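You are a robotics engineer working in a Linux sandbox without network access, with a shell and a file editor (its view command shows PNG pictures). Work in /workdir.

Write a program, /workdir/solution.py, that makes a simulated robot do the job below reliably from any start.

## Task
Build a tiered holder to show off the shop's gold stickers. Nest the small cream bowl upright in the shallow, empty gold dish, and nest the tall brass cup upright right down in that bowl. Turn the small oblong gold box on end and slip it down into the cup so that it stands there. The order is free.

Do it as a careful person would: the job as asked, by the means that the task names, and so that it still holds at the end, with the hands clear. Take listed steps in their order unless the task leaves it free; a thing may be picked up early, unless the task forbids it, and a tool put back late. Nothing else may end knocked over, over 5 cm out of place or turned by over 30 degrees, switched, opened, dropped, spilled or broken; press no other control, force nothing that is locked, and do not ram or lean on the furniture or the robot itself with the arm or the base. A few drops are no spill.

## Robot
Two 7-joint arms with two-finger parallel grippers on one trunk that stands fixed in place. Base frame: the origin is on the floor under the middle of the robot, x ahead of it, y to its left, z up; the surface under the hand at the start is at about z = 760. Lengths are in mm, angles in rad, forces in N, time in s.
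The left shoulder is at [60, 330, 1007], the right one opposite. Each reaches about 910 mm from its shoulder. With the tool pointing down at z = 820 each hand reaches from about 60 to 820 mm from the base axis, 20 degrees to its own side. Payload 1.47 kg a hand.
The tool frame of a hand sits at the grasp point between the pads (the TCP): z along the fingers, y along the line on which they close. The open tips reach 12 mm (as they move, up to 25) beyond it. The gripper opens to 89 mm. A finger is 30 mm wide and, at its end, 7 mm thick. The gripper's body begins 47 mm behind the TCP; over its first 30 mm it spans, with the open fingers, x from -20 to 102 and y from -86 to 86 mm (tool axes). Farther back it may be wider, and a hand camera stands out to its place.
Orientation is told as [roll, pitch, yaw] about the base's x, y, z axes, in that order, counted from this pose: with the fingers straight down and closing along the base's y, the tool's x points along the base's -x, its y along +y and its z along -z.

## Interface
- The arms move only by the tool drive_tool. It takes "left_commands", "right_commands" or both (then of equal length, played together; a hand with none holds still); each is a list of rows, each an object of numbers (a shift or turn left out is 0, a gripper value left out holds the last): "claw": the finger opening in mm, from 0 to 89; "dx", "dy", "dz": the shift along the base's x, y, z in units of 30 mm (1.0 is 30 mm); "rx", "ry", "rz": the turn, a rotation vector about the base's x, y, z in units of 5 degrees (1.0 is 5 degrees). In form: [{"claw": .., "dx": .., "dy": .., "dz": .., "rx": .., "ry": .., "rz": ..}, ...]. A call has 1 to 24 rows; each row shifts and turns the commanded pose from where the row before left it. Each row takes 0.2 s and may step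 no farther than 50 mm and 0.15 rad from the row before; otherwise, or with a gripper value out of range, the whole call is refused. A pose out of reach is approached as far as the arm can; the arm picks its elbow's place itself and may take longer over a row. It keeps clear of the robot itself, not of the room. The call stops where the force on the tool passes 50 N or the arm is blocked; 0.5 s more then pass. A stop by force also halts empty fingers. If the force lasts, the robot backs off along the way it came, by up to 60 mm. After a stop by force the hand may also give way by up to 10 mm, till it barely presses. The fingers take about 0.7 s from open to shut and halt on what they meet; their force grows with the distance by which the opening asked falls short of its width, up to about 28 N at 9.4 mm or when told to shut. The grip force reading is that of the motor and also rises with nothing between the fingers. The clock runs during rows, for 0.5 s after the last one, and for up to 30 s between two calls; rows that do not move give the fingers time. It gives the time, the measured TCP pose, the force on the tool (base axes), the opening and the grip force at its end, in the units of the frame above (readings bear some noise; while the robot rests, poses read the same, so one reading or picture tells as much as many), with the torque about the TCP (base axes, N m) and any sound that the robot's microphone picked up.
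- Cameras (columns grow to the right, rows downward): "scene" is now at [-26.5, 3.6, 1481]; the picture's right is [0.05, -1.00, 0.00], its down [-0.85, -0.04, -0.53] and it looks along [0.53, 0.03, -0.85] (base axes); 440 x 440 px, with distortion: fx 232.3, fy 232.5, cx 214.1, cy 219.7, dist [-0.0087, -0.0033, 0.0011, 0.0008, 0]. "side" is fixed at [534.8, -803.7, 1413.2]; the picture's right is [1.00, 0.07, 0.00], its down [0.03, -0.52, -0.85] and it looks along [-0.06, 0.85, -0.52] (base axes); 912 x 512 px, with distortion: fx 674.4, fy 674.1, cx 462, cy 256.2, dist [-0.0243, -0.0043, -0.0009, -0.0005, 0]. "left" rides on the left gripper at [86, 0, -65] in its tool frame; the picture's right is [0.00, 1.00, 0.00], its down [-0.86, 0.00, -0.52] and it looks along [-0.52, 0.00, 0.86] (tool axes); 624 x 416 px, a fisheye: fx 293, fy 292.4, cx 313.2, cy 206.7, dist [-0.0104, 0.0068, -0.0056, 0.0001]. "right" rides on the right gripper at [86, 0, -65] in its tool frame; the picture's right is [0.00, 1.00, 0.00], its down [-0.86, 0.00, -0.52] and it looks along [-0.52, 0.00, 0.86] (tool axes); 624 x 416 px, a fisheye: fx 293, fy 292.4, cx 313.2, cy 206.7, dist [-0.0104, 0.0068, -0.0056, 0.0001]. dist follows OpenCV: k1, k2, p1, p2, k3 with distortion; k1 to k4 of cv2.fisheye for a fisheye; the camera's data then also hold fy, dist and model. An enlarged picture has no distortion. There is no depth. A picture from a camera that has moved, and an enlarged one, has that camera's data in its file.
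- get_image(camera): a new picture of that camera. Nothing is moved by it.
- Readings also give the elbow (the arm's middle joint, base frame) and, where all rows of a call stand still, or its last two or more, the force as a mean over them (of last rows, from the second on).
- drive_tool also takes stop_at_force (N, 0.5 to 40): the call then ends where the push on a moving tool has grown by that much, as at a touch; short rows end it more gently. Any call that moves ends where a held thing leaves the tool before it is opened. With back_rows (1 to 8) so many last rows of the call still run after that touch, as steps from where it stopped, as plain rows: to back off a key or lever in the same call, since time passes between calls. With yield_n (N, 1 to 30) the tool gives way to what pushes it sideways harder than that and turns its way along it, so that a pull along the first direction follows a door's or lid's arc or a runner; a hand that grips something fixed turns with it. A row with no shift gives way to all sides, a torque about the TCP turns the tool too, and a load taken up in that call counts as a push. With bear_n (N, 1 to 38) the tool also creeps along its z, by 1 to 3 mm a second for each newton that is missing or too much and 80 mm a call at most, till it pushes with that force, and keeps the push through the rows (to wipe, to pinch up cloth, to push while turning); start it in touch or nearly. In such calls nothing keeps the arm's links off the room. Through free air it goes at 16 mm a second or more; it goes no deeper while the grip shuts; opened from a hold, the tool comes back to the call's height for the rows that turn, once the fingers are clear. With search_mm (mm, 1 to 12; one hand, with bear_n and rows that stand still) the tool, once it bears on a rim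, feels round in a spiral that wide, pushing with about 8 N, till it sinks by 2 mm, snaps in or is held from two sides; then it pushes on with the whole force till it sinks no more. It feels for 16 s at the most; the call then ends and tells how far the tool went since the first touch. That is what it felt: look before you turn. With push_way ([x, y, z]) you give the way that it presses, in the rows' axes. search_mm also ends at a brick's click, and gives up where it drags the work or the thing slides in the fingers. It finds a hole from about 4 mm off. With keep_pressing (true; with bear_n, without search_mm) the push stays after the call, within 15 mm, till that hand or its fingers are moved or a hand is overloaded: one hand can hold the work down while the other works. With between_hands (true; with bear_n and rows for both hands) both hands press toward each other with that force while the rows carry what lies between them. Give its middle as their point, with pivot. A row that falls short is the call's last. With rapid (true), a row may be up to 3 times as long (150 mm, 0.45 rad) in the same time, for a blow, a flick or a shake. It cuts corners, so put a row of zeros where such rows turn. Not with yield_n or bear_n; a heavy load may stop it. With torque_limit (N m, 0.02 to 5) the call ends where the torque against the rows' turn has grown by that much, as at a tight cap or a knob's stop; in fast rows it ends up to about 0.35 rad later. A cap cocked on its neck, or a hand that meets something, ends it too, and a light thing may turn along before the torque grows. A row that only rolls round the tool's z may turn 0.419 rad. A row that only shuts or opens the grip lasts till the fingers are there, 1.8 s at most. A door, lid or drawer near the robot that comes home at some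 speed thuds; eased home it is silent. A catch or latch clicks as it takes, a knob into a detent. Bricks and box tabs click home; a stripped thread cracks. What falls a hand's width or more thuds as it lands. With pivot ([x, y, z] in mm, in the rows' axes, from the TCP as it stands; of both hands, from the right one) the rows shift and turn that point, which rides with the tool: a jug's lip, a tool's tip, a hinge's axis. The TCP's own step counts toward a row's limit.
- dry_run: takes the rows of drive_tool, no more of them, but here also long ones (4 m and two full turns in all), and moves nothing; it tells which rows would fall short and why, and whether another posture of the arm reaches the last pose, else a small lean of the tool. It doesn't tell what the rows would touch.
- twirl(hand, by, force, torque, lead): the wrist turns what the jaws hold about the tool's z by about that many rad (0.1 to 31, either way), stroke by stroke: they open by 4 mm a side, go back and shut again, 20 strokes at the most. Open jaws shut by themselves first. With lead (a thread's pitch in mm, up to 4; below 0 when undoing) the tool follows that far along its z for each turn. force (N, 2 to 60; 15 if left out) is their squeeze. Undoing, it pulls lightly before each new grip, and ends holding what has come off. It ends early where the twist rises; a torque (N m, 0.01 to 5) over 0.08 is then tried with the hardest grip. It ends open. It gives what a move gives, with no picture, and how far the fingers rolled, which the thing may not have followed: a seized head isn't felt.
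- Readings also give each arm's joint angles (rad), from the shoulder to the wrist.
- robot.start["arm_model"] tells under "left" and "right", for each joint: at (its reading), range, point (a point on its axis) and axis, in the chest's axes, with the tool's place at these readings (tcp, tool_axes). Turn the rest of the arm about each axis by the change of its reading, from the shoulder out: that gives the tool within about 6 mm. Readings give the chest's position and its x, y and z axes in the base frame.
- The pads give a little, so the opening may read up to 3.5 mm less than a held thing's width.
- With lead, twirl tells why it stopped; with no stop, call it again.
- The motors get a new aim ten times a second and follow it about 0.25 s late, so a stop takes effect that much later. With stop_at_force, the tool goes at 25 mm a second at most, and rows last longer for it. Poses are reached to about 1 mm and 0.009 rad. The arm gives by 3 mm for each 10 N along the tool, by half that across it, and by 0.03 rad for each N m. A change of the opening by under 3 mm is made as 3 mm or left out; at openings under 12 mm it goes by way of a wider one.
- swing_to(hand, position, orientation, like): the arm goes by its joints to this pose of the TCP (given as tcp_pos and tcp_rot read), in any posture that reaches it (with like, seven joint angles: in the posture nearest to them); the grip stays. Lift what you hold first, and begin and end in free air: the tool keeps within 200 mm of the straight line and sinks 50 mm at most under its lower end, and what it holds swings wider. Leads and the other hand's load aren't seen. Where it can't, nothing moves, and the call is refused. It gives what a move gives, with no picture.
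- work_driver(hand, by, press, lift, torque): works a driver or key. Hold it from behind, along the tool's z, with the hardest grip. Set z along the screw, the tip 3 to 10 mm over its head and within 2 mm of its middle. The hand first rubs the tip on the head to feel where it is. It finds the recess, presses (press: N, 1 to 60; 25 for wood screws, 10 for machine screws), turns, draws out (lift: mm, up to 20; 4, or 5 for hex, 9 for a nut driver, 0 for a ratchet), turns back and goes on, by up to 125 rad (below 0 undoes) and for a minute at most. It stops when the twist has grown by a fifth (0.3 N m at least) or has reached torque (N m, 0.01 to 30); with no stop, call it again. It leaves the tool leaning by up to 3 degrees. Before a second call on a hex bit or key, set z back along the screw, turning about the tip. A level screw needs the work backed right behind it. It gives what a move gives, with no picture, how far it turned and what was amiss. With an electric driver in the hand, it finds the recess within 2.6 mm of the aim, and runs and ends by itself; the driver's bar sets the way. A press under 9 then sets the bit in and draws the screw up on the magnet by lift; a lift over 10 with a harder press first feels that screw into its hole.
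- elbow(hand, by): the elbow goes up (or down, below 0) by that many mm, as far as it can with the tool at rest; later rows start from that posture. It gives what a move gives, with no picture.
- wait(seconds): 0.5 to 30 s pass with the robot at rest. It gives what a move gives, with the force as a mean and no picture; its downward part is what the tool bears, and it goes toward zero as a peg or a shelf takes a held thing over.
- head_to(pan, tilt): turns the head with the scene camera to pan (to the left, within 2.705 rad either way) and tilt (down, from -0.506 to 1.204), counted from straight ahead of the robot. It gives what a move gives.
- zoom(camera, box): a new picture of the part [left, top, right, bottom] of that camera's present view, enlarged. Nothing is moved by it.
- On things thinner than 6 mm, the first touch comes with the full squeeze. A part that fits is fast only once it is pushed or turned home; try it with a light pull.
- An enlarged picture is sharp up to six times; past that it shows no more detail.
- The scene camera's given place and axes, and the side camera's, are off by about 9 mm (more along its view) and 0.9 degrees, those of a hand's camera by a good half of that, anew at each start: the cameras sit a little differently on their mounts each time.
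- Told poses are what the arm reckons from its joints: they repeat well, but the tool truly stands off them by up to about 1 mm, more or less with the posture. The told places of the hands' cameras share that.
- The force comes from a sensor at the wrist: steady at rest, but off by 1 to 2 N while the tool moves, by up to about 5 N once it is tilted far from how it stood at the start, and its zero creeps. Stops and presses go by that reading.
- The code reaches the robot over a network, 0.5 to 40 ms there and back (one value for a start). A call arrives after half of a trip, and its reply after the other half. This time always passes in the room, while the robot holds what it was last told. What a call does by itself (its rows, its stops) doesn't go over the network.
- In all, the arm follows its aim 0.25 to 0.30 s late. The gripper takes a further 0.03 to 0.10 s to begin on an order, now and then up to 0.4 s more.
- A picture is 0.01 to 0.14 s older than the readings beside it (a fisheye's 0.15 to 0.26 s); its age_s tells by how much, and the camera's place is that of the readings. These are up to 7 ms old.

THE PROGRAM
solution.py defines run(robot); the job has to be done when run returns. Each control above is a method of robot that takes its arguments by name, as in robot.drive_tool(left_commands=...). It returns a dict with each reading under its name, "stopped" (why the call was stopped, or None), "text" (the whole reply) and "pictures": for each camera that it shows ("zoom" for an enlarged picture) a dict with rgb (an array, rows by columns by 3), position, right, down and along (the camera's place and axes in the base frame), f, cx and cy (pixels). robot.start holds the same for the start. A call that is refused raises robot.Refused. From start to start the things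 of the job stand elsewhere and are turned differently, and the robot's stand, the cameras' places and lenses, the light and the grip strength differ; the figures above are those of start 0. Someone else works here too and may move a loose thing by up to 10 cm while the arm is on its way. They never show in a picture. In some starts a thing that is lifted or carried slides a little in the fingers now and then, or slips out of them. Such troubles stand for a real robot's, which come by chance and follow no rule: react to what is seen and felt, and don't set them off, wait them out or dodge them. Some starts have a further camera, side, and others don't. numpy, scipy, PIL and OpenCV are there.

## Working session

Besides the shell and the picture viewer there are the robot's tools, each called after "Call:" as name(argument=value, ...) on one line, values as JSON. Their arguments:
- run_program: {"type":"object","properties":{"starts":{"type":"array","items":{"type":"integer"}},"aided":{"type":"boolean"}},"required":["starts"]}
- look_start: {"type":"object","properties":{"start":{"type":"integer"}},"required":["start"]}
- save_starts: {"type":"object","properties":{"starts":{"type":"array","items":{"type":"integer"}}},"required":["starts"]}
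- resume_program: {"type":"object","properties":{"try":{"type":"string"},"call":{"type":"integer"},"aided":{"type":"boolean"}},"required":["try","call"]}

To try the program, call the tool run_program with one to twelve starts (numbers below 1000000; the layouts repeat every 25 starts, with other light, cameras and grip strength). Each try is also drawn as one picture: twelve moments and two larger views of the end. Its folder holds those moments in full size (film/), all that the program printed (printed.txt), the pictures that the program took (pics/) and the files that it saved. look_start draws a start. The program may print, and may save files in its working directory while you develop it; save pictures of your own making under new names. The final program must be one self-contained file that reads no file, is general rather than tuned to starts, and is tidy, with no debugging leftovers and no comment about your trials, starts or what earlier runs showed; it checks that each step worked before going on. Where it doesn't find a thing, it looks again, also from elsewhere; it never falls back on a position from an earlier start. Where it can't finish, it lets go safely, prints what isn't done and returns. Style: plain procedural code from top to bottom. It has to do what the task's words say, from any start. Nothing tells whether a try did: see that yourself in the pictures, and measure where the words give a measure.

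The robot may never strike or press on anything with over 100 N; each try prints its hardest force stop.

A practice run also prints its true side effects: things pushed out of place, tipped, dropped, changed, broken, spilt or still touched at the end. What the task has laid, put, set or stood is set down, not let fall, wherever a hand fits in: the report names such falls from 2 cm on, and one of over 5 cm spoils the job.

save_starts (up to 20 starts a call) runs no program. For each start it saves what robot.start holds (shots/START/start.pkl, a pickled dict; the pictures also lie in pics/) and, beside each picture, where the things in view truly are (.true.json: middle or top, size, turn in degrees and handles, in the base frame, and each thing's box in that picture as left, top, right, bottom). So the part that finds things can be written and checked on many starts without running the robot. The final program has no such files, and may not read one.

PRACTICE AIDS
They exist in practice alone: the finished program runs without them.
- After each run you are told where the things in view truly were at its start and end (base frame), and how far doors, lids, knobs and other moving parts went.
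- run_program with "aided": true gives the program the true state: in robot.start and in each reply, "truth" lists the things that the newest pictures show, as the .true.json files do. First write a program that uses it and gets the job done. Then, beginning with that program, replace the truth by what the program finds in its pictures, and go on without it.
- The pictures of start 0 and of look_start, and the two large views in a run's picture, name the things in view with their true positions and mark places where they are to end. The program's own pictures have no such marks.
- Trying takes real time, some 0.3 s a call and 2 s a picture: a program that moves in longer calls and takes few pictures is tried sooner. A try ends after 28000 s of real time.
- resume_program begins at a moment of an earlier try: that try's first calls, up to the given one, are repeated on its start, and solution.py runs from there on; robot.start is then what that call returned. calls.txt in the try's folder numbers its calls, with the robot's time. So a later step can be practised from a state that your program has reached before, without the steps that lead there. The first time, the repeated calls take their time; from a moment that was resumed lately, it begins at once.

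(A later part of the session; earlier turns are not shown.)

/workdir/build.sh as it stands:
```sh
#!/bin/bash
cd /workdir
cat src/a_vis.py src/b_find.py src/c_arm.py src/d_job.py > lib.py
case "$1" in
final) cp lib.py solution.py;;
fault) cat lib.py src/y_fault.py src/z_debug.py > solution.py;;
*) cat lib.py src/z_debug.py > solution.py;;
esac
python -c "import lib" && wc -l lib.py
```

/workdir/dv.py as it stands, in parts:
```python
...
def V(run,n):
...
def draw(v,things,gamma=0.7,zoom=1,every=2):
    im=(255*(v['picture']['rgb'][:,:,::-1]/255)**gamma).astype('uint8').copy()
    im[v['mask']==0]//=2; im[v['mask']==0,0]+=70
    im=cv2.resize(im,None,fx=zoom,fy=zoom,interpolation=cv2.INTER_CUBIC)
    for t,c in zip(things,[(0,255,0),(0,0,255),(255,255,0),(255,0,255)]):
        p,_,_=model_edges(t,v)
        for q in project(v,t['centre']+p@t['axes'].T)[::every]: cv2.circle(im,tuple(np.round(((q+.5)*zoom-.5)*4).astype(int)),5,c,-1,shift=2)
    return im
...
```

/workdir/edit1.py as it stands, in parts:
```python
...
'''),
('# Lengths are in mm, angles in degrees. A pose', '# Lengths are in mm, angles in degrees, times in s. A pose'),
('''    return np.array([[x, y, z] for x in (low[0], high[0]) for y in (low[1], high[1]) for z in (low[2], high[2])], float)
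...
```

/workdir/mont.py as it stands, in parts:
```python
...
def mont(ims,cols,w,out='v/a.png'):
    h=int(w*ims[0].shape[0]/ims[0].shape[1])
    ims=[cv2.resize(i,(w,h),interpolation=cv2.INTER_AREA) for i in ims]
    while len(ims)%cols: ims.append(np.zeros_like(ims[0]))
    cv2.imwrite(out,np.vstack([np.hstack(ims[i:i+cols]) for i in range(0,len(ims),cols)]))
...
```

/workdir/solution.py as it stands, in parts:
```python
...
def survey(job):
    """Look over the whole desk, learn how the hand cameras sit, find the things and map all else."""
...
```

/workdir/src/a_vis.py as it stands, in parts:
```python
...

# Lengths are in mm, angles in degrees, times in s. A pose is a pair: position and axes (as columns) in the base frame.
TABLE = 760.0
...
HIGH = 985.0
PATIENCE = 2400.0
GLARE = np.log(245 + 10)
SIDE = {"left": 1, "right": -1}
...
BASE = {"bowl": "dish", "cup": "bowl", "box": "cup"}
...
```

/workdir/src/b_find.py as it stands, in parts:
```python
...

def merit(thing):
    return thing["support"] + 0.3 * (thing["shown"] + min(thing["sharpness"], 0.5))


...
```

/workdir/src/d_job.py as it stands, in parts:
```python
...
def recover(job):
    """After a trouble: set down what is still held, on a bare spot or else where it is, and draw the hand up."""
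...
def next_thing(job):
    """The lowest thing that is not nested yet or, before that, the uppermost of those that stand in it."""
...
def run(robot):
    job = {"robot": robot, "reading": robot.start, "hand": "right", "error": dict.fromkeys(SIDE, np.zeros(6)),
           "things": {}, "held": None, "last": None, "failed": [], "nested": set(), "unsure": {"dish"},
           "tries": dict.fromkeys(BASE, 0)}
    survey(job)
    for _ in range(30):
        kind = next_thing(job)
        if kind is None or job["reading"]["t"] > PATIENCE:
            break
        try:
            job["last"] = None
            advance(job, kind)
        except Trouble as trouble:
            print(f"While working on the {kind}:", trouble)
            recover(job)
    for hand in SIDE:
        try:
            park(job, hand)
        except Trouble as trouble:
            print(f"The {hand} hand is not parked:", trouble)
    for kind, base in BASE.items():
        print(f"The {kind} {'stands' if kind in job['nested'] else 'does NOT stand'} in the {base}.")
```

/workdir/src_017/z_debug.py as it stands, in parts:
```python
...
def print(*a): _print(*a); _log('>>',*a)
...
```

Call:
run_program(starts=[246,247,248,249,250,251], aided=true)

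```text
start 246: the program ran to its end; ended at 448 s after 301 calls; force stops 0; side effects: none; picture: runs/018_start246/film.png
truly, at the start (base frame, mm): small bowl middle [249.0, -136.0, 784.0], turned -19.0 degrees; coin dish top [267.0, 82.0, 762.0], turned -102.0 degrees; brass cup middle [287.0, 225.0, 810.0], turned -45.0 degrees; bead bowl top [249.0, -136.0, 765.0], turned -19.0 degrees; gold sticker box middle [817.0, 83.0, 775.0], turned -92.0 degrees; brass cup top [287.0, 225.0, 764.0], turned -45.0 degrees; sticker pack middle [496.0, 245.0, 817.0], turned -90.0 degrees; sticker pack middle [524.0, 250.0, 819.0], turned -90.0 degrees; sticker pack middle [538.0, 255.0, 821.0], turned -90.0 degrees; sticker pack middle [552.0, 263.0, 817.0], turned -90.0 degrees; sticker pack middle [566.0, 248.0, 817.0], turned -90.0 degrees; sticker pack middle [582.0, 232.0, 825.0], turned -90.0 degrees; sticker pack middle [595.0, 245.0, 819.0], turned -90.0 degrees; sticker pack middle [609.0, 234.0, 822.0], turned -90.0 degrees; clear tray middle [552.0, 248.0, 785.0], turned -90.0 degrees; wooden rubber stamp middle [490.0, -100.0, 799.0], turned -90.0 degrees
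truly, at the end (base frame, mm): small bowl middle [272.0, 79.0, 788.0], turned -4.0 degrees; coin dish top [267.0, 82.0, 762.0], turned -102.0 degrees; brass cup middle [272.0, 79.0, 831.0], turned -20.0 degrees; bead bowl top [272.0, 79.0, 769.0], turned -4.0 degrees; gold sticker box middle [269.0, 80.0, 835.0], turned -12.0 degrees; brass cup top [273.0, 79.0, 785.0], turned -20.0 degrees; wrapping cloth middle [339.0, -581.0, 760.0], its own corners [[183.0, -422.0, 761.0], [181.0, -725.0, 761.0], [485.0, -733.0, 761.0], [487.0, -431.0, 761.0]], 100% lying open; postal scale tare button middle [529.0, -655.0, 779.0], slid to -0.0 (shut 0.0, open 2.0); eraser middle [485.0, 775.0, 766.0], turned -20.0 degrees; backing card middle [540.0, -360.0, 761.0], turned -92.0 degrees; polishing block middle [400.0, 850.0, 786.0], turned -90.0 degrees; sticker pack middle [496.0, 245.0, 817.0], turned -90.0 degrees; postal scale middle [615.0, -600.0, 769.0], turned -90.0 degrees; box lid middle [265.0, 935.0, 857.0], turned -87.0 degrees
truly, parts that move: stamp frame slides from 0 (shut) to 14 (open) mm: -0 at the start, -0 to -0 on the way, -0 at the end; wrapping drawer slides from 0 (shut) to 300 (open) mm: 0 at the start, 0 to 0 on the way, 0 at the end; postal scale tare button slides from 0 (shut) to 2 (open) mm: -0 at the start, -0 to -0 on the way, -0 at the end; tape drawer slides from 0 (shut) to 300 (open) mm: 0 at the start, 0 to 0 on the way, 0 at the end
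While working on the bowl: the bowl is no longer where it was
While working on the bowl: fault: slipped out
While working on the cup: fault: slipped out
The bowl stands in the dish.
The cup stands in the bowl.
The box stands in the cup.

start 247: the program ran to its end; ended at 2512 s after 1827 calls; force stops 0; side effects: brass cup tipped; picture: runs/018_start247/film.png
truly, at the start (base frame, mm): small bowl middle [357.0, -142.0, 784.0], turned 85.0 degrees; coin dish top [347.0, 58.0, 762.0], turned -135.0 degrees; brass cup middle [351.0, 229.0, 810.0], turned 131.0 degrees; bead bowl top [357.0, -142.0, 765.0], turned 85.0 degrees; gold sticker box middle [817.0, 83.0, 775.0], turned -92.0 degrees; brass cup top [351.0, 229.0, 764.0], turned 131.0 degrees; sticker pack middle [496.0, 245.0, 817.0], turned -90.0 degrees; sticker pack middle [524.0, 250.0, 819.0], turned -90.0 degrees; sticker pack middle [538.0, 255.0, 821.0], turned -90.0 degrees; sticker pack middle [552.0, 263.0, 817.0], turned -90.0 degrees; sticker pack middle [566.0, 248.0, 817.0], turned -90.0 degrees; sticker pack middle [582.0, 232.0, 825.0], turned -90.0 degrees; wooden rubber stamp middle [490.0, -100.0, 799.0], turned -90.0 degrees; sticker pack middle [595.0, 245.0, 819.0], turned -90.0 degrees; clear tray middle [552.0, 248.0, 785.0], turned -90.0 degrees; sticker pack middle [609.0, 234.0, 822.0], turned -90.0 degrees
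truly, at the end (base frame, mm): small bowl middle [345.0, 54.0, 788.0], turned 74.0 degrees; coin dish top [346.0, 58.0, 762.0], turned -135.0 degrees; brass cup middle [477.0, 122.0, 803.0], turned 36.0 degrees; bead bowl top [345.0, 54.0, 769.0], turned 74.0 degrees; gold sticker box middle [817.0, 83.0, 775.0], turned -92.0 degrees; brass cup top [451.0, 160.0, 803.0], turned 36.0 degrees; wrapping cloth middle [339.0, -581.0, 760.0], its own corners [[183.0, -422.0, 761.0], [181.0, -725.0, 761.0], [485.0, -733.0, 761.0], [487.0, -431.0, 761.0]], 100% lying open; postal scale tare button middle [529.0, -655.0, 779.0], slid to -0.0 (shut 0.0, open 2.0); eraser middle [485.0, 775.0, 766.0], turned -20.0 degrees; backing card middle [540.0, -360.0, 761.0], turned -92.0 degrees; polishing block middle [400.0, 850.0, 786.0], turned -90.0 degrees; sticker pack middle [496.0, 245.0, 817.0], turned -90.0 degrees; postal scale middle [615.0, -600.0, 769.0], turned -90.0 degrees; box lid middle [265.0, 935.0, 857.0], turned -87.0 degrees
truly, parts that move: stamp frame slides from 0 (shut) to 14 (open) mm: -0 at the start, -0 to -0 on the way, -0 at the end; wrapping drawer slides from 0 (shut) to 300 (open) mm: 0 at the start, 0 to 0 on the way, 0 at the end; postal scale tare button slides from 0 (shut) to 2 (open) mm: -0 at the start, -0 to -0 on the way, -0 at the end; tape drawer slides from 0 (shut) to 300 (open) mm: 0 at the start, 0 to 0 on the way, 0 at the end
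While working on the bowl: fault: slipped out
While working on the cup: the cup is no longer where it was
While working on the cup: fault: slipped out
While working on the cup: the cup is not to be seen
While working on the cup: the cup is not to be seen
While working on the cup: the cup is not to be seen
While working on the cup: the cup is not to be seen
While working on the cup: the cup is not to be seen
While working on the cup: the cup is not to be seen
While working on the cup: the cup is not to be seen
While working on the cup: the cup is not to be seen
While working on the cup: the cup is not to be seen
While working on the cup: the cup is not to be seen
While working on the cup: the cup is not to be seen
While working on the cup: the cup is not to be seen
While working on the cup: the cup is not to be seen
While working on the cup: the cup is not to be seen
While working on the cup: the cup is not to be seen
While working on the cup: the cup is not to be seen
While working on the cup: the cup is not to be seen
While working on the cup: the cup is not to be seen
The bowl stands in the dish.
The cup does NOT stand in the bowl.
The box does NOT stand in the cup.

start 248: the program ran to its end; ended at 2488 s after 1793 calls; force stops 0; side effects: brass cup tipped; picture: runs/018_start248/film.png
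truly, at the start (base frame, mm): small bowl middle [320.0, -101.0, 784.0], turned -110.0 degrees; coin dish top [372.0, 169.0, 762.0], turned -96.0 degrees; brass cup middle [270.0, 343.0, 810.0], turned -71.0 degrees; bead bowl top [320.0, -101.0, 765.0], turned -110.0 degrees; gold sticker box middle [817.0, 83.0, 775.0], turned -92.0 degrees; brass cup top [270.0, 343.0, 764.0], turned -71.0 degrees; wooden rubber stamp middle [490.0, -100.0, 799.0], turned -90.0 degrees; kraft card middle [500.0, 30.0, 760.0], turned -93.0 degrees; sticker pack middle [496.0, 245.0, 817.0], turned -90.0 degrees; coin dish middle [372.0, 169.0, 769.0], turned -96.0 degrees; sticker pack middle [524.0, 250.0, 819.0], turned -90.0 degrees; sticker pack middle [538.0, 255.0, 821.0], turned -90.0 degrees; sticker pack middle [552.0, 263.0, 817.0], turned -90.0 degrees; greeting card box middle [699.0, -48.0, 793.0], turned -90.0 degrees; greeting card box middle [683.0, 71.0, 793.0], turned -90.0 degrees; sticker pack middle [566.0, 248.0, 817.0], turned -90.0 degrees
truly, at the end (base frame, mm): small bowl middle [371.0, 171.0, 788.0], turned -109.0 degrees; coin dish top [372.0, 169.0, 762.0], turned -96.0 degrees; brass cup middle [422.0, 286.0, 803.0], turned -82.0 degrees; bead bowl top [371.0, 171.0, 769.0], turned -109.0 degrees; gold sticker box middle [817.0, 83.0, 775.0], turned -92.0 degrees; brass cup top [376.0, 279.0, 803.0], turned -82.0 degrees; wrapping cloth middle [339.0, -581.0, 760.0], its own corners [[183.0, -422.0, 761.0], [181.0, -725.0, 761.0], [485.0, -733.0, 761.0], [487.0, -431.0, 761.0]], 100% lying open; postal scale tare button middle [529.0, -655.0, 779.0], slid to -0.0 (shut 0.0, open 2.0); eraser middle [485.0, 775.0, 766.0], turned -20.0 degrees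; polishing block middle [400.0, 850.0, 786.0], turned -90.0 degrees; backing card middle [540.0, -360.0, 761.0], turned -92.0 degrees; sticker pack middle [496.0, 245.0, 817.0], turned -90.0 degrees; box lid middle [265.0, 935.0, 857.0], turned -87.0 degrees; postal scale middle [615.0, -600.0, 769.0], turned -90.0 degrees; sticker pack middle [524.0, 250.0, 819.0], turned -90.0 degrees
truly, parts that move: stamp frame slides from 0 (shut) to 14 (open) mm: -0 at the start, -0 to -0 on the way, -0 at the end; wrapping drawer slides from 0 (shut) to 300 (open) mm: 0 at the start, 0 to 0 on the way, 0 at the end; postal scale tare button slides from 0 (shut) to 2 (open) mm: -0 at the start, -0 to -0 on the way, -0 at the end; tape drawer slides from 0 (shut) to 300 (open) mm: 0 at the start, 0 to 0 on the way, 0 at the end; card drawer slides from 0 (shut) to 300 (open) mm: 0 at the start, 0 to 0 on the way, 0 at the end
While working on the bowl: fault: slipped out
While working on the cup: fault: slipped out
While working on the cup: the cup is not to be seen
While working on the cup: the cup is not to be seen
While working on the cup: the cup is not to be seen
While working on the cup: the cup is not to be seen
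While working on the cup: the cup is not to be seen
While working on the cup: the cup is not to be seen
While working on the cup: the cup is not to be seen
While working on the cup: the cup is not to be seen
While working on the cup: the cup is not to be seen
While working on the cup: the cup is not to be seen
While working on the cup: the cup is not to be seen
While working on the cup: the cup is not to be seen
While working on the cup: the cup is not to be seen
While working on the cup: the cup is not to be seen
While working on the cup: the cup is not to be seen
While working on the cup: the cup is not to be seen
While working on the cup: the cup is not to be seen
While working on the cup: the cup is not to be seen
The bowl stands in the dish.
The cup does NOT stand in the bowl.
The box does NOT stand in the cup.

start 249: the program ran to its end; ended at 435 s after 301 calls; force stops 0; side effects: none; picture: runs/018_start249/film.png
truly, at the start (base frame, mm): small bowl middle [267.0, -100.0, 784.0], turned 172.0 degrees; coin dish top [240.0, 63.0, 762.0], turned -16.0 degrees; brass cup middle [294.0, 259.0, 810.0], turned 32.0 degrees; bead bowl top [267.0, -100.0, 765.0], turned 172.0 degrees; gold sticker box middle [817.0, 83.0, 775.0], turned -92.0 degrees; brass cup top [294.0, 259.0, 764.0], turned 32.0 degrees; wooden rubber stamp middle [490.0, -100.0, 799.0], turned -90.0 degrees; sticker pack middle [496.0, 245.0, 817.0], turned -90.0 degrees; sticker pack middle [524.0, 250.0, 819.0], turned -90.0 degrees; sticker pack middle [538.0, 255.0, 821.0], turned -90.0 degrees; sticker pack middle [552.0, 263.0, 817.0], turned -90.0 degrees; sticker pack middle [566.0, 248.0, 817.0], turned -90.0 degrees; sticker pack middle [582.0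, 232.0, 825.0], turned -90.0 degrees; sticker pack middle [595.0, 245.0, 819.0], turned -90.0 degrees; kraft card middle [500.0, 30.0, 760.0], turned -93.0 degrees; sticker pack middle [609.0, 234.0, 822.0], turned -90.0 degrees
truly, at the end (base frame, mm): small bowl middle [242.0, 64.0, 788.0], turned 137.0 degrees; coin dish top [240.0, 63.0, 762.0], turned -16.0 degrees; brass cup middle [241.0, 64.0, 831.0], turned 53.0 degrees; bead bowl top [242.0, 64.0, 769.0], turned 137.0 degrees; gold sticker box middle [239.0, 63.0, 835.0], turned -171.0 degrees; brass cup top [242.0, 65.0, 785.0], turned 53.0 degrees; wrapping cloth middle [339.0, -581.0, 760.0], its own corners [[183.0, -422.0, 761.0], [181.0, -725.0, 761.0], [485.0, -733.0, 761.0], [487.0, -431.0, 761.0]], 100% lying open; postal scale tare button middle [529.0, -655.0, 779.0], slid to -0.0 (shut 0.0, open 2.0); eraser middle [485.0, 775.0, 766.0], turned -20.0 degrees; polishing block middle [400.0, 850.0, 786.0], turned -90.0 degrees; backing card middle [540.0, -360.0, 761.0], turned -92.0 degrees; sticker pack middle [496.0, 245.0, 817.0], turned -90.0 degrees; box lid middle [265.0, 935.0, 857.0], turned -87.0 degrees; postal scale middle [615.0, -600.0, 769.0], turned -90.0 degrees
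truly, parts that move: stamp frame slides from 0 (shut) to 14 (open) mm: -0 at the start, -0 to -0 on the way, -0 at the end; wrapping drawer slides from 0 (shut) to 300 (open) mm: 0 at the start, 0 to 0 on the way, 0 at the end; postal scale tare button slides from 0 (shut) to 2 (open) mm: -0 at the start, -0 to -0 on the way, -0 at the end; tape drawer slides from 0 (shut) to 300 (open) mm: 0 at the start, 0 to 0 on the way, 0 at the end
While working on the bowl: the bowl is no longer where it was
While working on the bowl: fault: slipped out
While working on the cup: fault: slipped out
The bowl stands in the dish.
The cup stands in the bowl.
The box stands in the cup.

start 250: the program ran to its end; ended at 419 s after 300 calls; force stops 0; side effects: none; picture: runs/018_start250/film.png
truly, at the start (base frame, mm): small bowl middle [226.0, -188.0, 784.0], turned -86.0 degrees; coin dish top [379.0, 45.0, 762.0], turned 32.0 degrees; brass cup middle [283.0, 260.0, 810.0], turned -125.0 degrees; bead bowl top [226.0, -188.0, 765.0], turned -86.0 degrees; gold sticker box middle [817.0, -17.0, 775.0], turned -92.0 degrees; brass cup top [283.0, 260.0, 764.0], turned -125.0 degrees; sticker pack middle [496.0, 145.0, 817.0], turned -90.0 degrees; sticker pack middle [524.0, 150.0, 819.0], turned -90.0 degrees; sticker pack middle [538.0, 155.0, 821.0], turned -90.0 degrees; sticker pack middle [552.0, 163.0, 817.0], turned -90.0 degrees; sticker pack middle [566.0, 148.0, 817.0], turned -90.0 degrees; sticker pack middle [582.0, 132.0, 825.0], turned -90.0 degrees; sticker pack middle [595.0, 145.0, 819.0], turned -90.0 degrees; clear tray middle [552.0, 148.0, 785.0], turned -90.0 degrees; sticker pack middle [609.0, 134.0, 822.0], turned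 -90.0 degrees; coin dish middle [379.0, 45.0, 769.0], turned 32.0 degrees
truly, at the end (base frame, mm): small bowl middle [382.0, 47.0, 788.0], turned -70.0 degrees; coin dish top [379.0, 45.0, 762.0], turned 32.0 degrees; brass cup middle [381.0, 47.0, 831.0], turned -127.0 degrees; bead bowl top [382.0, 47.0, 769.0], turned -70.0 degrees; gold sticker box middle [378.0, 47.0, 835.0], turned -52.0 degrees; brass cup top [383.0, 46.0, 785.0], turned -127.0 degrees; wrapping cloth middle [339.0, -681.0, 760.0], its own corners [[183.0, -522.0, 761.0], [181.0, -825.0, 761.0], [485.0, -833.0, 761.0], [487.0, -531.0, 761.0]], 100% lying open; box lid middle [265.0, 835.0, 857.0], turned -87.0 degrees; polishing block middle [400.0, 750.0, 786.0], turned -90.0 degrees; eraser middle [485.0, 675.0, 766.0], turned -20.0 degrees; gift box middle [265.0, 835.0, 808.0], turned -87.0 degrees; backing card middle [540.0, -460.0, 761.0], turned -92.0 degrees; polish tin lid middle [400.0, 845.0, 783.0], turned -90.0 degrees; postal scale tare button middle [529.0, -755.0, 779.0], slid to -0.0 (shut 0.0, open 2.0); ink pad middle [540.0, -330.0, 768.0], turned -90.0 degrees; beeswax polish tin middle [400.0, 845.0, 773.0], turned -90.0 degrees
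truly, parts that move: wrapping drawer slides from 0 (shut) to 300 (open) mm: 0 at the start, 0 to 0 on the way, 0 at the end; postal scale tare button slides from 0 (shut) to 2 (open) mm: -0 at the start, -0 to -0 on the way, -0 at the end; tape drawer slides from 0 (shut) to 300 (open) mm: 0 at the start, 0 to 0 on the way, 0 at the end
While working on the bowl: fault: slipped out
While working on the bowl: the bowl is no longer where it was
While working on the cup: fault: slipped out
The bowl stands in the dish.
The cup stands in the bowl.
The box stands in the cup.

start 251: the program ran to its end; ended at 2470 s after 1793 calls; force stops 0; side effects: brass cup tipped; picture: runs/018_start251/film.png
truly, at the start (base frame, mm): small bowl middle [233.0, -161.0, 784.0], turned -96.0 degrees; coin dish top [356.0, 44.0, 762.0], turned 150.0 degrees; brass cup middle [323.0, 244.0, 810.0], turned 85.0 degrees; bead bowl top [233.0, -161.0, 765.0], turned -96.0 degrees; gold sticker box middle [817.0, -17.0, 775.0], turned -92.0 degrees; brass cup top [323.0, 244.0, 764.0], turned 85.0 degrees; sticker pack middle [496.0, 145.0, 817.0], turned -90.0 degrees; sticker pack middle [524.0, 150.0, 819.0], turned -90.0 degrees; sticker pack middle [538.0, 155.0, 821.0], turned -90.0 degrees; sticker pack middle [552.0, 163.0, 817.0], turned -90.0 degrees; sticker pack middle [566.0, 148.0, 817.0], turned -90.0 degrees; wooden rubber stamp middle [490.0, -200.0, 799.0], turned -90.0 degrees; sticker pack middle [582.0, 132.0, 825.0], turned -90.0 degrees; sticker pack middle [595.0, 145.0, 819.0], turned -90.0 degrees; sticker pack middle [609.0, 134.0, 822.0], turned -90.0 degrees; clear tray middle [552.0, 148.0, 785.0], turned -90.0 degrees
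truly, at the end (base frame, mm): small bowl middle [354.0, 42.0, 788.0], turned -94.0 degrees; coin dish top [356.0, 44.0, 762.0], turned 150.0 degrees; brass cup middle [422.0, 122.0, 802.0], turned 68.0 degrees; bead bowl top [354.0, 42.0, 769.0], turned -94.0 degrees; gold sticker box middle [817.0, -17.0, 775.0], turned -92.0 degrees; brass cup top [379.0, 139.0, 802.0], turned 68.0 degrees; wrapping cloth middle [339.0, -681.0, 760.0], its own corners [[183.0, -522.0, 761.0], [181.0, -825.0, 761.0], [485.0, -833.0, 761.0], [487.0, -531.0, 761.0]], 100% lying open; box lid middle [265.0, 835.0, 857.0], turned -87.0 degrees; polishing block middle [400.0, 750.0, 786.0], turned -90.0 degrees; eraser middle [485.0, 675.0, 766.0], turned -20.0 degrees; gift box middle [265.0, 835.0, 808.0], turned -87.0 degrees; backing card middle [540.0, -460.0, 761.0], turned -92.0 degrees; polish tin lid middle [400.0, 845.0, 783.0], turned -90.0 degrees; postal scale tare button middle [529.0, -755.0, 779.0], slid to -0.0 (shut 0.0, open 2.0); ink pad middle [540.0, -330.0, 768.0], turned -90.0 degrees; beeswax polish tin middle [400.0, 845.0, 773.0], turned -90.0 degrees
truly, parts that move: wrapping drawer slides from 0 (shut) to 300 (open) mm: 0 at the start, 0 to 0 on the way, 0 at the end; postal scale tare button slides from 0 (shut) to 2 (open) mm: -0 at the start, -0 to -0 on the way, -0 at the end; tape drawer slides from 0 (shut) to 300 (open) mm: 0 at the start, 0 to 0 on the way, 0 at the end
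While working on the bowl: fault: slipped out
While working on the cup: fault: slipped out
While working on the cup: the cup is not to be seen
While working on the cup: the cup is not to be seen
While working on the cup: the cup is not to be seen
While working on the cup: the cup is not to be seen
While working on the cup: the cup is not to be seen
While working on the cup: the cup is not to be seen
While working on the cup: the cup is not to be seen
While working on the cup: the cup is not to be seen
While working on the cup: the cup is not to be seen
While working on the cup: the cup is not to be seen
While working on the cup: the cup is not to be seen
While working on the cup: the cup is not to be seen
While working on the cup: the cup is not to be seen
While working on the cup: the cup is not to be seen
While working on the cup: the cup is not to be seen
While working on the cup: the cup is not to be seen
While working on the cup: the cup is not to be seen
While working on the cup: the cup is not to be seen
The bowl stands in the dish.
The cup does NOT stand in the bowl.
The box does NOT stand in the cup.
```

```bash
cd /workdir; for s in 246 247 248 249 250 251; do echo == $s; grep -E "FAULT|sound" runs/018_start$s/log.txt | cut -c1-150; done; grep -E "recognise" runs/018_start247/log.txt | sed -n 4,7p | cut -c1-160; cat mont.py
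```

```text
== 246
 185.9 FAULT drop bowl 0.4 gap to base 167.62
 272.7 FAULT drop cup 0.67 gap to base 47.56
== 247
 153.3 FAULT drop bowl 0.8 gap to base 81.83
 279.0 FAULT drop cup 0.44 gap to base 136.18
== 248
 152.5 FAULT drop bowl 0.37 gap to base 184.89
 230.9 FAULT drop cup 0.4 gap to base 120.39
== 249
 177.2 FAULT drop bowl 0.36 gap to base 160.39
 258.0 FAULT drop cup 0.74 gap to base 51.61
== 250
 150.2 FAULT drop bowl 0.6 gap to base 118.97
 251.4 FAULT drop cup 0.42 gap to base 135.67
== 251
 151.5 FAULT drop bowl 0.82 gap to base 43.73
 230.1 FAULT drop cup 0.25 gap to base 152.49
  54.1 recognise [1, 2, 3] None dt 0.0
  94.7 recognise [15, 16, 17] box [814.8  83.2 776.6] lean 89.9 sup 0.98 shown 0.77 | err [-2.2  0.2  1.6] true tilt 0 z [760.0, 791.0] dt 8.05
 109.8 recognise [23, 24] box [817.1  82.3 775.7] lean 89.7 sup 1.00 shown 1.00 | err [ 0.1 -0.7  0.7] true tilt 0 z [760.0, 791.0] dt 2.12
 121.7 recognise [25, 26] dish [348.3  57.9 777.5] lean 1.1 sup 0.98 shown 1.00 | err [ 1.1 -0.1  0.5] true tilt 0 z [760.0, 778.0] dt 0.46
import sys,cv2,numpy as np,pickle
def L(run,n): return pickle.load(open(f'runs/{run}/{n}.pkl','rb'))
def mont(ims,cols,w,out='v/a.png'):
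    h=int(w*ims[0].shape[0]/ims[0].shape[1])
    ims=[cv2.resize(i,(w,h),interpolation=cv2.INTER_AREA) for i in ims]
    while len(ims)%cols: ims.append(np.zeros_like(ims[0]))
    cv2.imwrite(out,np.vstack([np.hstack(ims[i:i+cols]) for i in range(0,len(ims),cols)]))
if __name__=='__main__':
    mont([L(r,n)['pic']['rgb'][:,:,::-1] for r in sys.argv[1].split(',') for n in sys.argv[2].split(',')],int(sys.argv[3]),int(sys.argv[4]))
```

View /workdir/runs/018_start247/film.png

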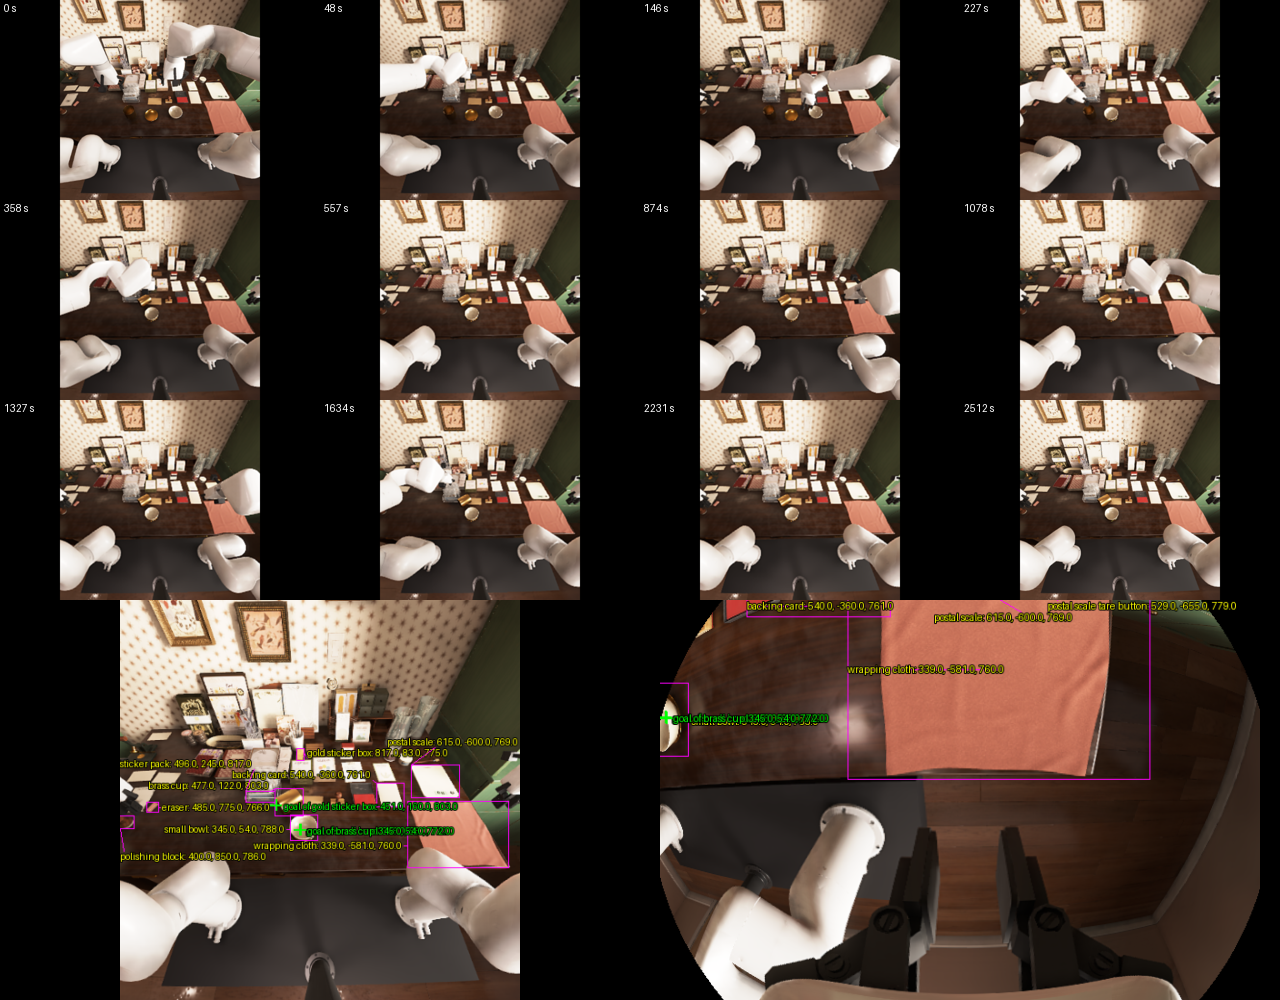

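```bash
cd /workdir && for s in 247 248 251; do grep -A3 -E "RECOVER left" runs/018_start$s/log.txt | tail -3 | cut -c1-140; done; python - <<'EOF'
from dv import *
ims=[]
for s in (247,248,251):
    L=open(f'runs/018_start{s}/log.txt').read()
    L=L[L.index('FAULT drop cup'):]
    ns=eval(re.search(r'recognise (\[.*?\])',L).group(1))
    print(s,ns)
    for n in ns:
        v=V(f'018_start{s}',n); ims.append(draw(v,[]))
    print(v['T']['brass cup'])
mont(ims,2,620)
EOF
```

```text
2511.9 >> The bowl stands in the dish.
2511.9 >> The cup does NOT stand in the bowl.
2511.9 >> The box does NOT stand in the cup.
2488.1 >> The bowl stands in the dish.
2488.1 >> The cup does NOT stand in the bowl.
2488.1 >> The box does NOT stand in the cup.
2470.4 >> The bowl stands in the dish.
2470.4 >> The cup does NOT stand in the bowl.
2470.4 >> The box does NOT stand in the cup.
247 [46, 47]
{'name': 'brass cup', 'centre': [477.0, 122.0, 803.0], 'size': [86.0, 86.0, 100.0], 'yaw': 36.0, 'tilt': 90, 'foot_top_z': [745.0, 861.0]}
248 [39, 40]
{'name': 'brass cup', 'centre': [422.0, 286.0, 803.0], 'size': [86.0, 86.0, 100.0], 'yaw': -82.0, 'tilt': 90, 'foot_top_z': [749.0, 857.0]}
251 [39, 40]
{'name': 'brass cup', 'centre': [422.0, 122.0, 802.0], 'size': [86.0, 86.0, 100.0], 'yaw': 68.0, 'tilt': 90, 'foot_top_z': [742.0, 862.0]}
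```

View /workdir/v/a.png

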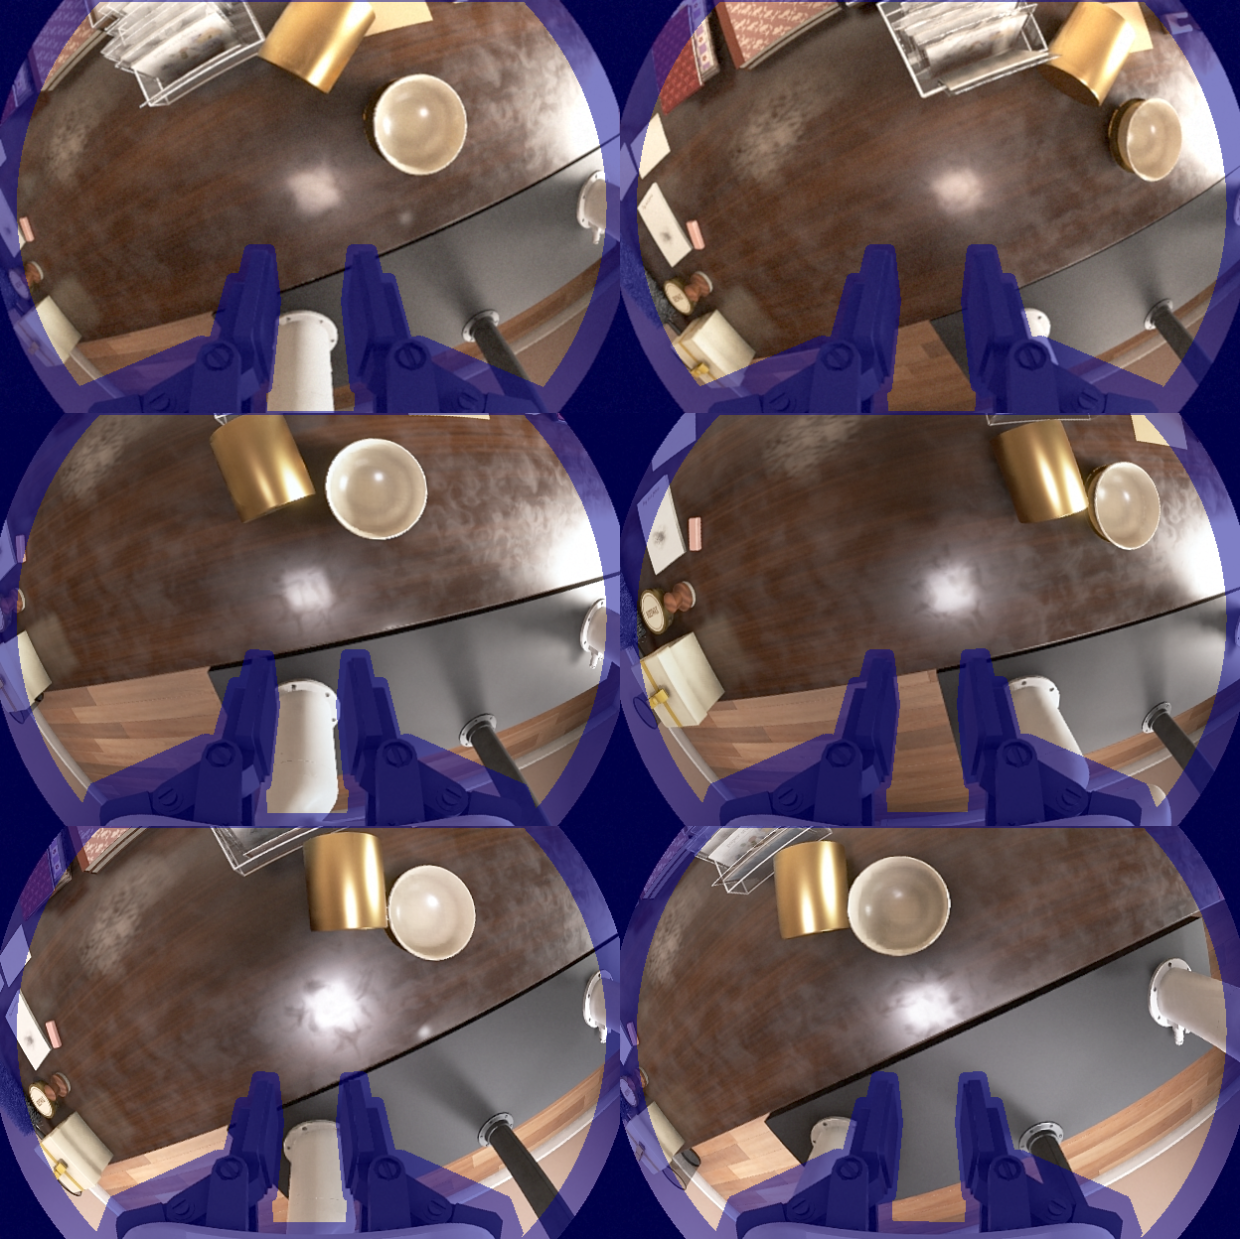

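```bash
cd /workdir && cat > t30.py <<'EOF'
import glob,re,numpy as np
rows=[]
seen=set()
for d in sorted(glob.glob('runs/0*_start*')):
    if d.startswith('runs/018'): continue
    try: L=open(d+'/log.txt').read().split('\n')
    except FileNotFoundError: continue
    out=[];z=None;slip=[]
    kind=None
    for l in L:
        m=re.search(r' picked .* (bowl|cup|box) \[',l)
        if m: kind=m.group(1); first=True
        m=re.search(r' carried \w+ \[ *(\S+) +(\S+) +(\S+?) *\]',l)
        if m: z=float(m.group(3))
        m=re.search(r' held \d+ (\w+) .*true tilt (\S+) z \[(\S+), (\S+)\]',l)
        if m and z and first:
            first=False; out.append((m.group(1),int(m.group(2)),round(float(m.group(4))-z,1)))
        if 'left the tool' in l and '>>' in l or 'slipped' in l and '>>' in l: slip.append(kind)
    if out: rows.append((d,out,slip))
for k in ('bowl','cup'):
    A=np.array([o[1:] for d,out,s in rows for o in out if o[0]==k]); print(k,len(A),'tilt',np.percentile(A[:,0],[0,50,95,100]),'top-tcp',np.percentile(A[:,1],[0,2,5,50,100]))
for d,out,s in rows:
    odd=[o for o in out if (o[0]=='bowl' and (o[1]>2 or o[2]<-9)) or (o[0]=='cup' and (o[1]>2 or o[2]<-2))]
    if s or odd: print(d,out,s)
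print(len({d.split('start')[1] for d,_,_ in rows}),'starts')
EOF
python t30.py; grep -n "left" runs/017_start245/path.txt | awk '$1 ~ /:15[0-9]|:16[0-4]/' | cut -c1-90
```

```text
bowl 67 tilt [0. 1. 1. 5.] top-tcp [-14.1   -11.104  -9.27   -6.4    -4.8  ]
cup 79 tilt [0.  0.  2.1 5. ] top-tcp [-7.2   -5.196 -1.97   1.8    3.9  ]
runs/008_start3 [('bowl', 0, -5.9), ('cup', 1, 3.0), ('cup', 3, -1.1), ('cup', 5, 1.3), ('cup', 3, -1.4), ('cup', 4, 1.1), ('box', 89, 34.8), ('box', 90, -3.2)] []
runs/009_start5 [('bowl', 0, -6.0), ('cup', 0, -4.8), ('box', 90, 30.6), ('box', 90, 1.5)] []
runs/010_start110 [('bowl', 2, -11.2), ('bowl', 1, -7.3), ('cup', 1, 2.0), ('box', 92, 37.2), ('box', 90, 1.8)] []
runs/011_start112 [('bowl', 1, -7.4), ('cup', 0, -5.7), ('box', 90, 34.6), ('box', 90, -1.6)] []
runs/011_start206 [('bowl', 1, -9.3), ('cup', 0, 1.9), ('box', 90, 34.9), ('box', 89, -0.2)] []
runs/012_start222 [('bowl', 0, -9.2), ('cup', 0, -7.2)] []
runs/012_start223 [('bowl', 1, -9.1), ('cup', 1, 3.4), ('box', 90, 29.2)] []
runs/016_start220 [('bowl', 1, -6.2), ('cup', 0, 0.2), ('box', 76, 19.6), ('box', 90, 0.5)] ['box']
runs/016_start223 [('bowl', 3, -6.5), ('cup', 0, 2.7), ('box', 92, 31.5), ('box', 90, -0.7)] []
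runs/016_start226 [('bowl', 5, -14.1), ('cup', 1, 1.9), ('box', 90, 33.7), ('box', 90, 2.7)] []
runs/016_start233 [('bowl', 1, -7.9), ('cup', 0, 1.1), ('box', 90, 32.8), ('box', 90, 3.0)] ['box', 'box']
runs/017_start237 [('bowl', 1, -5.6), ('cup', 0, 2.7), ('box', 90, 32.7), ('box', 90, -2.1)] ['box']
runs/017_start239 [('bowl', 1, -5.4), ('cup', 0, -3.5), ('box', 90, 33.6), ('box', 90, -1.2)] []
runs/017_start242 [('bowl', 1, -5.5), ('cup', 0, 1.9), ('box', 90, 35.6), ('box', 90, -2.6)] ['box']
runs/017_start244 [('bowl', 1, -10.9), ('cup', 0, 2.9), ('box', 90, 35.0), ('box', 90, 1.6)] []
62 starts
31:150.3 left [331.4 168.6 857.6] [70.2  0.   0.1] w 29.7 q [ 0.5 -0.4 -0.   2.7 -0.   0.8
32:151.5 left [331.3 168.7 857.6] [70.2  0.   0.1] w 6.3 q [ 0.5 -0.4 -0.   2.7 -0.   0.8 
33:153.0 left [331.3 168.9 877.8] [70.2  0.  -0.1] w 6.3 q [ 0.5 -0.4 -0.   2.7 -0.   0.8 
34:154.7 left [352.1  40.8 877.2] [70.2  0.   0.4] w 6.3 q [ 0.6 -0.1  0.1  2.4  0.   0.8 
35:156.1 left [352.4  43.7 930.3] [70.2  0.   0.1] w 6.3 q [ 0.6 -0.2  0.1  2.3  0.   1.  
36:157.8 left [372.5 -84.6 930.6] [70.2  0.   0. ] w 6.3 q [ 0.7  0.2  0.2  1.9 -0.1  1.  
37:162.8 left [374.8 -83.6 930.8] [70.2  0.1  0.1] w 6.3 q [ 0.7  0.2  0.2  1.9 -0.1  1.  
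38:164.8 left [374.  -83.7 893.7] [70.2  0.1  0.1] w 6.3 q [ 0.7  0.2  0.2  2.  -0.1  0.9 
```

```bash
cd /workdir && cat > edit2.py <<'EOF'
from edit1 import sub
EOF
python - <<'EOF'
def sub(path, pairs):
    s = open(path).read()
    for a, b in pairs:
        assert s.count(a) == 1, (path, s.count(a), a)
        s = s.replace(a, b)
    open(path, 'w').write(s)
sub('/workdir/src/a_vis.py', [('PATIENCE = 2400.0\n', ''),
 ('angles in degrees, times in s. A pose', 'angles in degrees. A pose')])
sub('/workdir/src/b_find.py', [('''def merit(thing):
''', '''def merit(thing):
    """How well a fit stands out from chance ones."""
''')])
sub('/workdir/src/d_job.py', [
('''    job = {"robot": robot, "reading": robot.start, "hand": "right", "error": dict.fromkeys(SIDE, np.zeros(6)),
           "things": {}, "held": None, "last": None, "failed": [], "nested": set(), "unsure": {"dish"},
           "tries": dict.fromkeys(BASE, 0)}
    survey(job)
    for _ in range(30):
        kind = next_thing(job)
        if kind is None or job["reading"]["t"] > PATIENCE:
            break
''', '''    job = {
        "robot": robot,
        "reading": robot.start,
        "hand": "right",                            # the hand at work
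        "error": dict.fromkeys(SIDE, np.zeros(6)),  # how each hand camera sits on its mount
        "things": {},                               # each thing as last seen
        "map": None,                                # heights of all else on the desk
        "held": None,                               # what is in the fingers, and how
        "last": None,                               # the hand and pose chosen last
        "failed": [],                               # hands and poses that led to trouble
        "nested": set(),                            # things seen to stand in their base
        "unsure": {"dish"},                         # bases to look at before anything goes into them
        "tries": dict.fromkeys(BASE, 0),            # how often each thing was set into its base
    }
    survey(job)

    troubles = 0
    for _ in range(30):
        kind = next_thing(job)
        if kind is None or troubles == 10:
            break
'''),
('''            print(f"While working on the {kind}:", trouble)
            recover(job)
''', '''            print(f"While working on the {kind}:", trouble)
            troubles += 1
            recover(job)

'''),
])
EOF
rm -f edit2.py; ./build.sh final; grep -nE "_log|pickle|open\(|truth|debug|FAULT|start[0-9]" solution.py; awk 'length>120' solution.py | wc -l; sed -n '/^def let_go/,$p' solution.py | head -75
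python - <<'EOF'
import ast,re
src=open('/workdir/solution.py').read(); t=ast.parse(src)
names=[n.name for n in t.body if isinstance(n,(ast.FunctionDef,ast.ClassDef))]+[n.targets[0].id for n in t.body if isinstance(n,ast.Assign)]
print('unused:',[n for n in names if len(re.findall(r'\b'+n+r'\b',src))<2])
EOF
```

```text
1151 lib.py
0
def let_go(job, opening, sunk=False):
    held = job["held"]
    hand = held["hand"]
    thing = carried(held["thing"], held["pose"], tool(job, hand))
    job["things"][thing["kind"]], job["held"] = dict(thing, sunk=sunk), None
    set_jaws(job, hand, opening)
    move(job, hand, backed(tool(job, hand), 45)[0], step=12, slack=20)


def free_places(job, kind):
    """Bare spots of the desk within easy reach, as (cost, point), best a little way from where the thing is to go."""
    room = ndimage.distance_transform_edt(heights_with(job, [kind]) == 0, sampling=MAP_STEP)
    spots = plane((240, 460, -400, 401), TABLE, 30).reshape(-1, 3)
    base = job["things"][BASE[kind]]["centre"]
    costs = [max(0.0, 100 - clear) / 40 + abs(apart(spot, base) - 230) / 200
             + max(0.0, 300 - apart(np.abs(spot), SHOULDER)) / 60
             for spot, clear in zip(spots, room[cells(spots, room.shape)])]
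    return sorted(zip(costs, spots), key=lambda place: place[0])[:24]


def put_aside(job):
    if holding(job):
        set_down(job, free_places(job, job["held"]["thing"]["kind"]), False)


def lower_to_touch(job):
    if holding(job):
        move(job, job["hand"], at_height(tool(job, job["hand"])[0], TABLE + 30), step=5, touch=3)


def withdraw(job):
    if job["held"]:
        let_go(job, job["held"]["opening"])
    rise(job, job["hand"])


def recover(job):
    """After a trouble: set down what is still held, on a bare spot or else where it is, and draw the hand up."""
    for remedy in (put_aside, put_aside, lower_to_touch, withdraw):
        if job["last"]:
            job["failed"].append(job["last"])
        job["last"] = None
        try:
            remedy(job)
        except Trouble as trouble:
            print("While making safe:", trouble)


# ---------------------------------------------------------------- the job

def inside(job, kind):
    """Whether the thing, as last seen, is over its base."""
    thing, base = job["things"][kind], job["things"][BASE[kind]]
    return thing is not None and base is not None and apart(thing["centre"], base["centre"]) < RADIUS[base["kind"]]


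def nested(job, kind):
    """Whether the thing, as last seen, stands upright right down in its base."""
    thing, off = job["things"][kind], foot(job["things"][kind]) - resting_place(job, kind)
    most_lean, most_off = np.add((14, 24) if kind == "box" else (7, 10), min(job["tries"][kind], 4))
    return lean(thing) < most_lean and np.hypot(*off[:2]) < most_off and abs(off[2]) < 7


def examine(job, kind):
    """Look at the thing and, from the top down, at what it should stand in; note what is nested and give the views."""
    views = past = locate(job, kind)
    while kind in BASE and (kind in job["nested"] or inside(job, kind)):
        thing, base = job["things"][kind], BASE[kind]
        past = [without(view, outline(thing)) for view in past]
        under = make_thing(base, foot(thing) + SINK[kind] * thing["axes"][:, 2], sunk=base in job["nested"])
        under = fit(under, past, (8, 8, 1.5, 1, 1, 1))
        if under["sharpness"] < 0.11 or under["shown"] < 0.06:
            under = recognise(base, past, around(thing["centre"], 190), job["things"][base])
        job["things"][base] = under or job["things"][base]
        job["nested"].discard(kind)
unused: []
```

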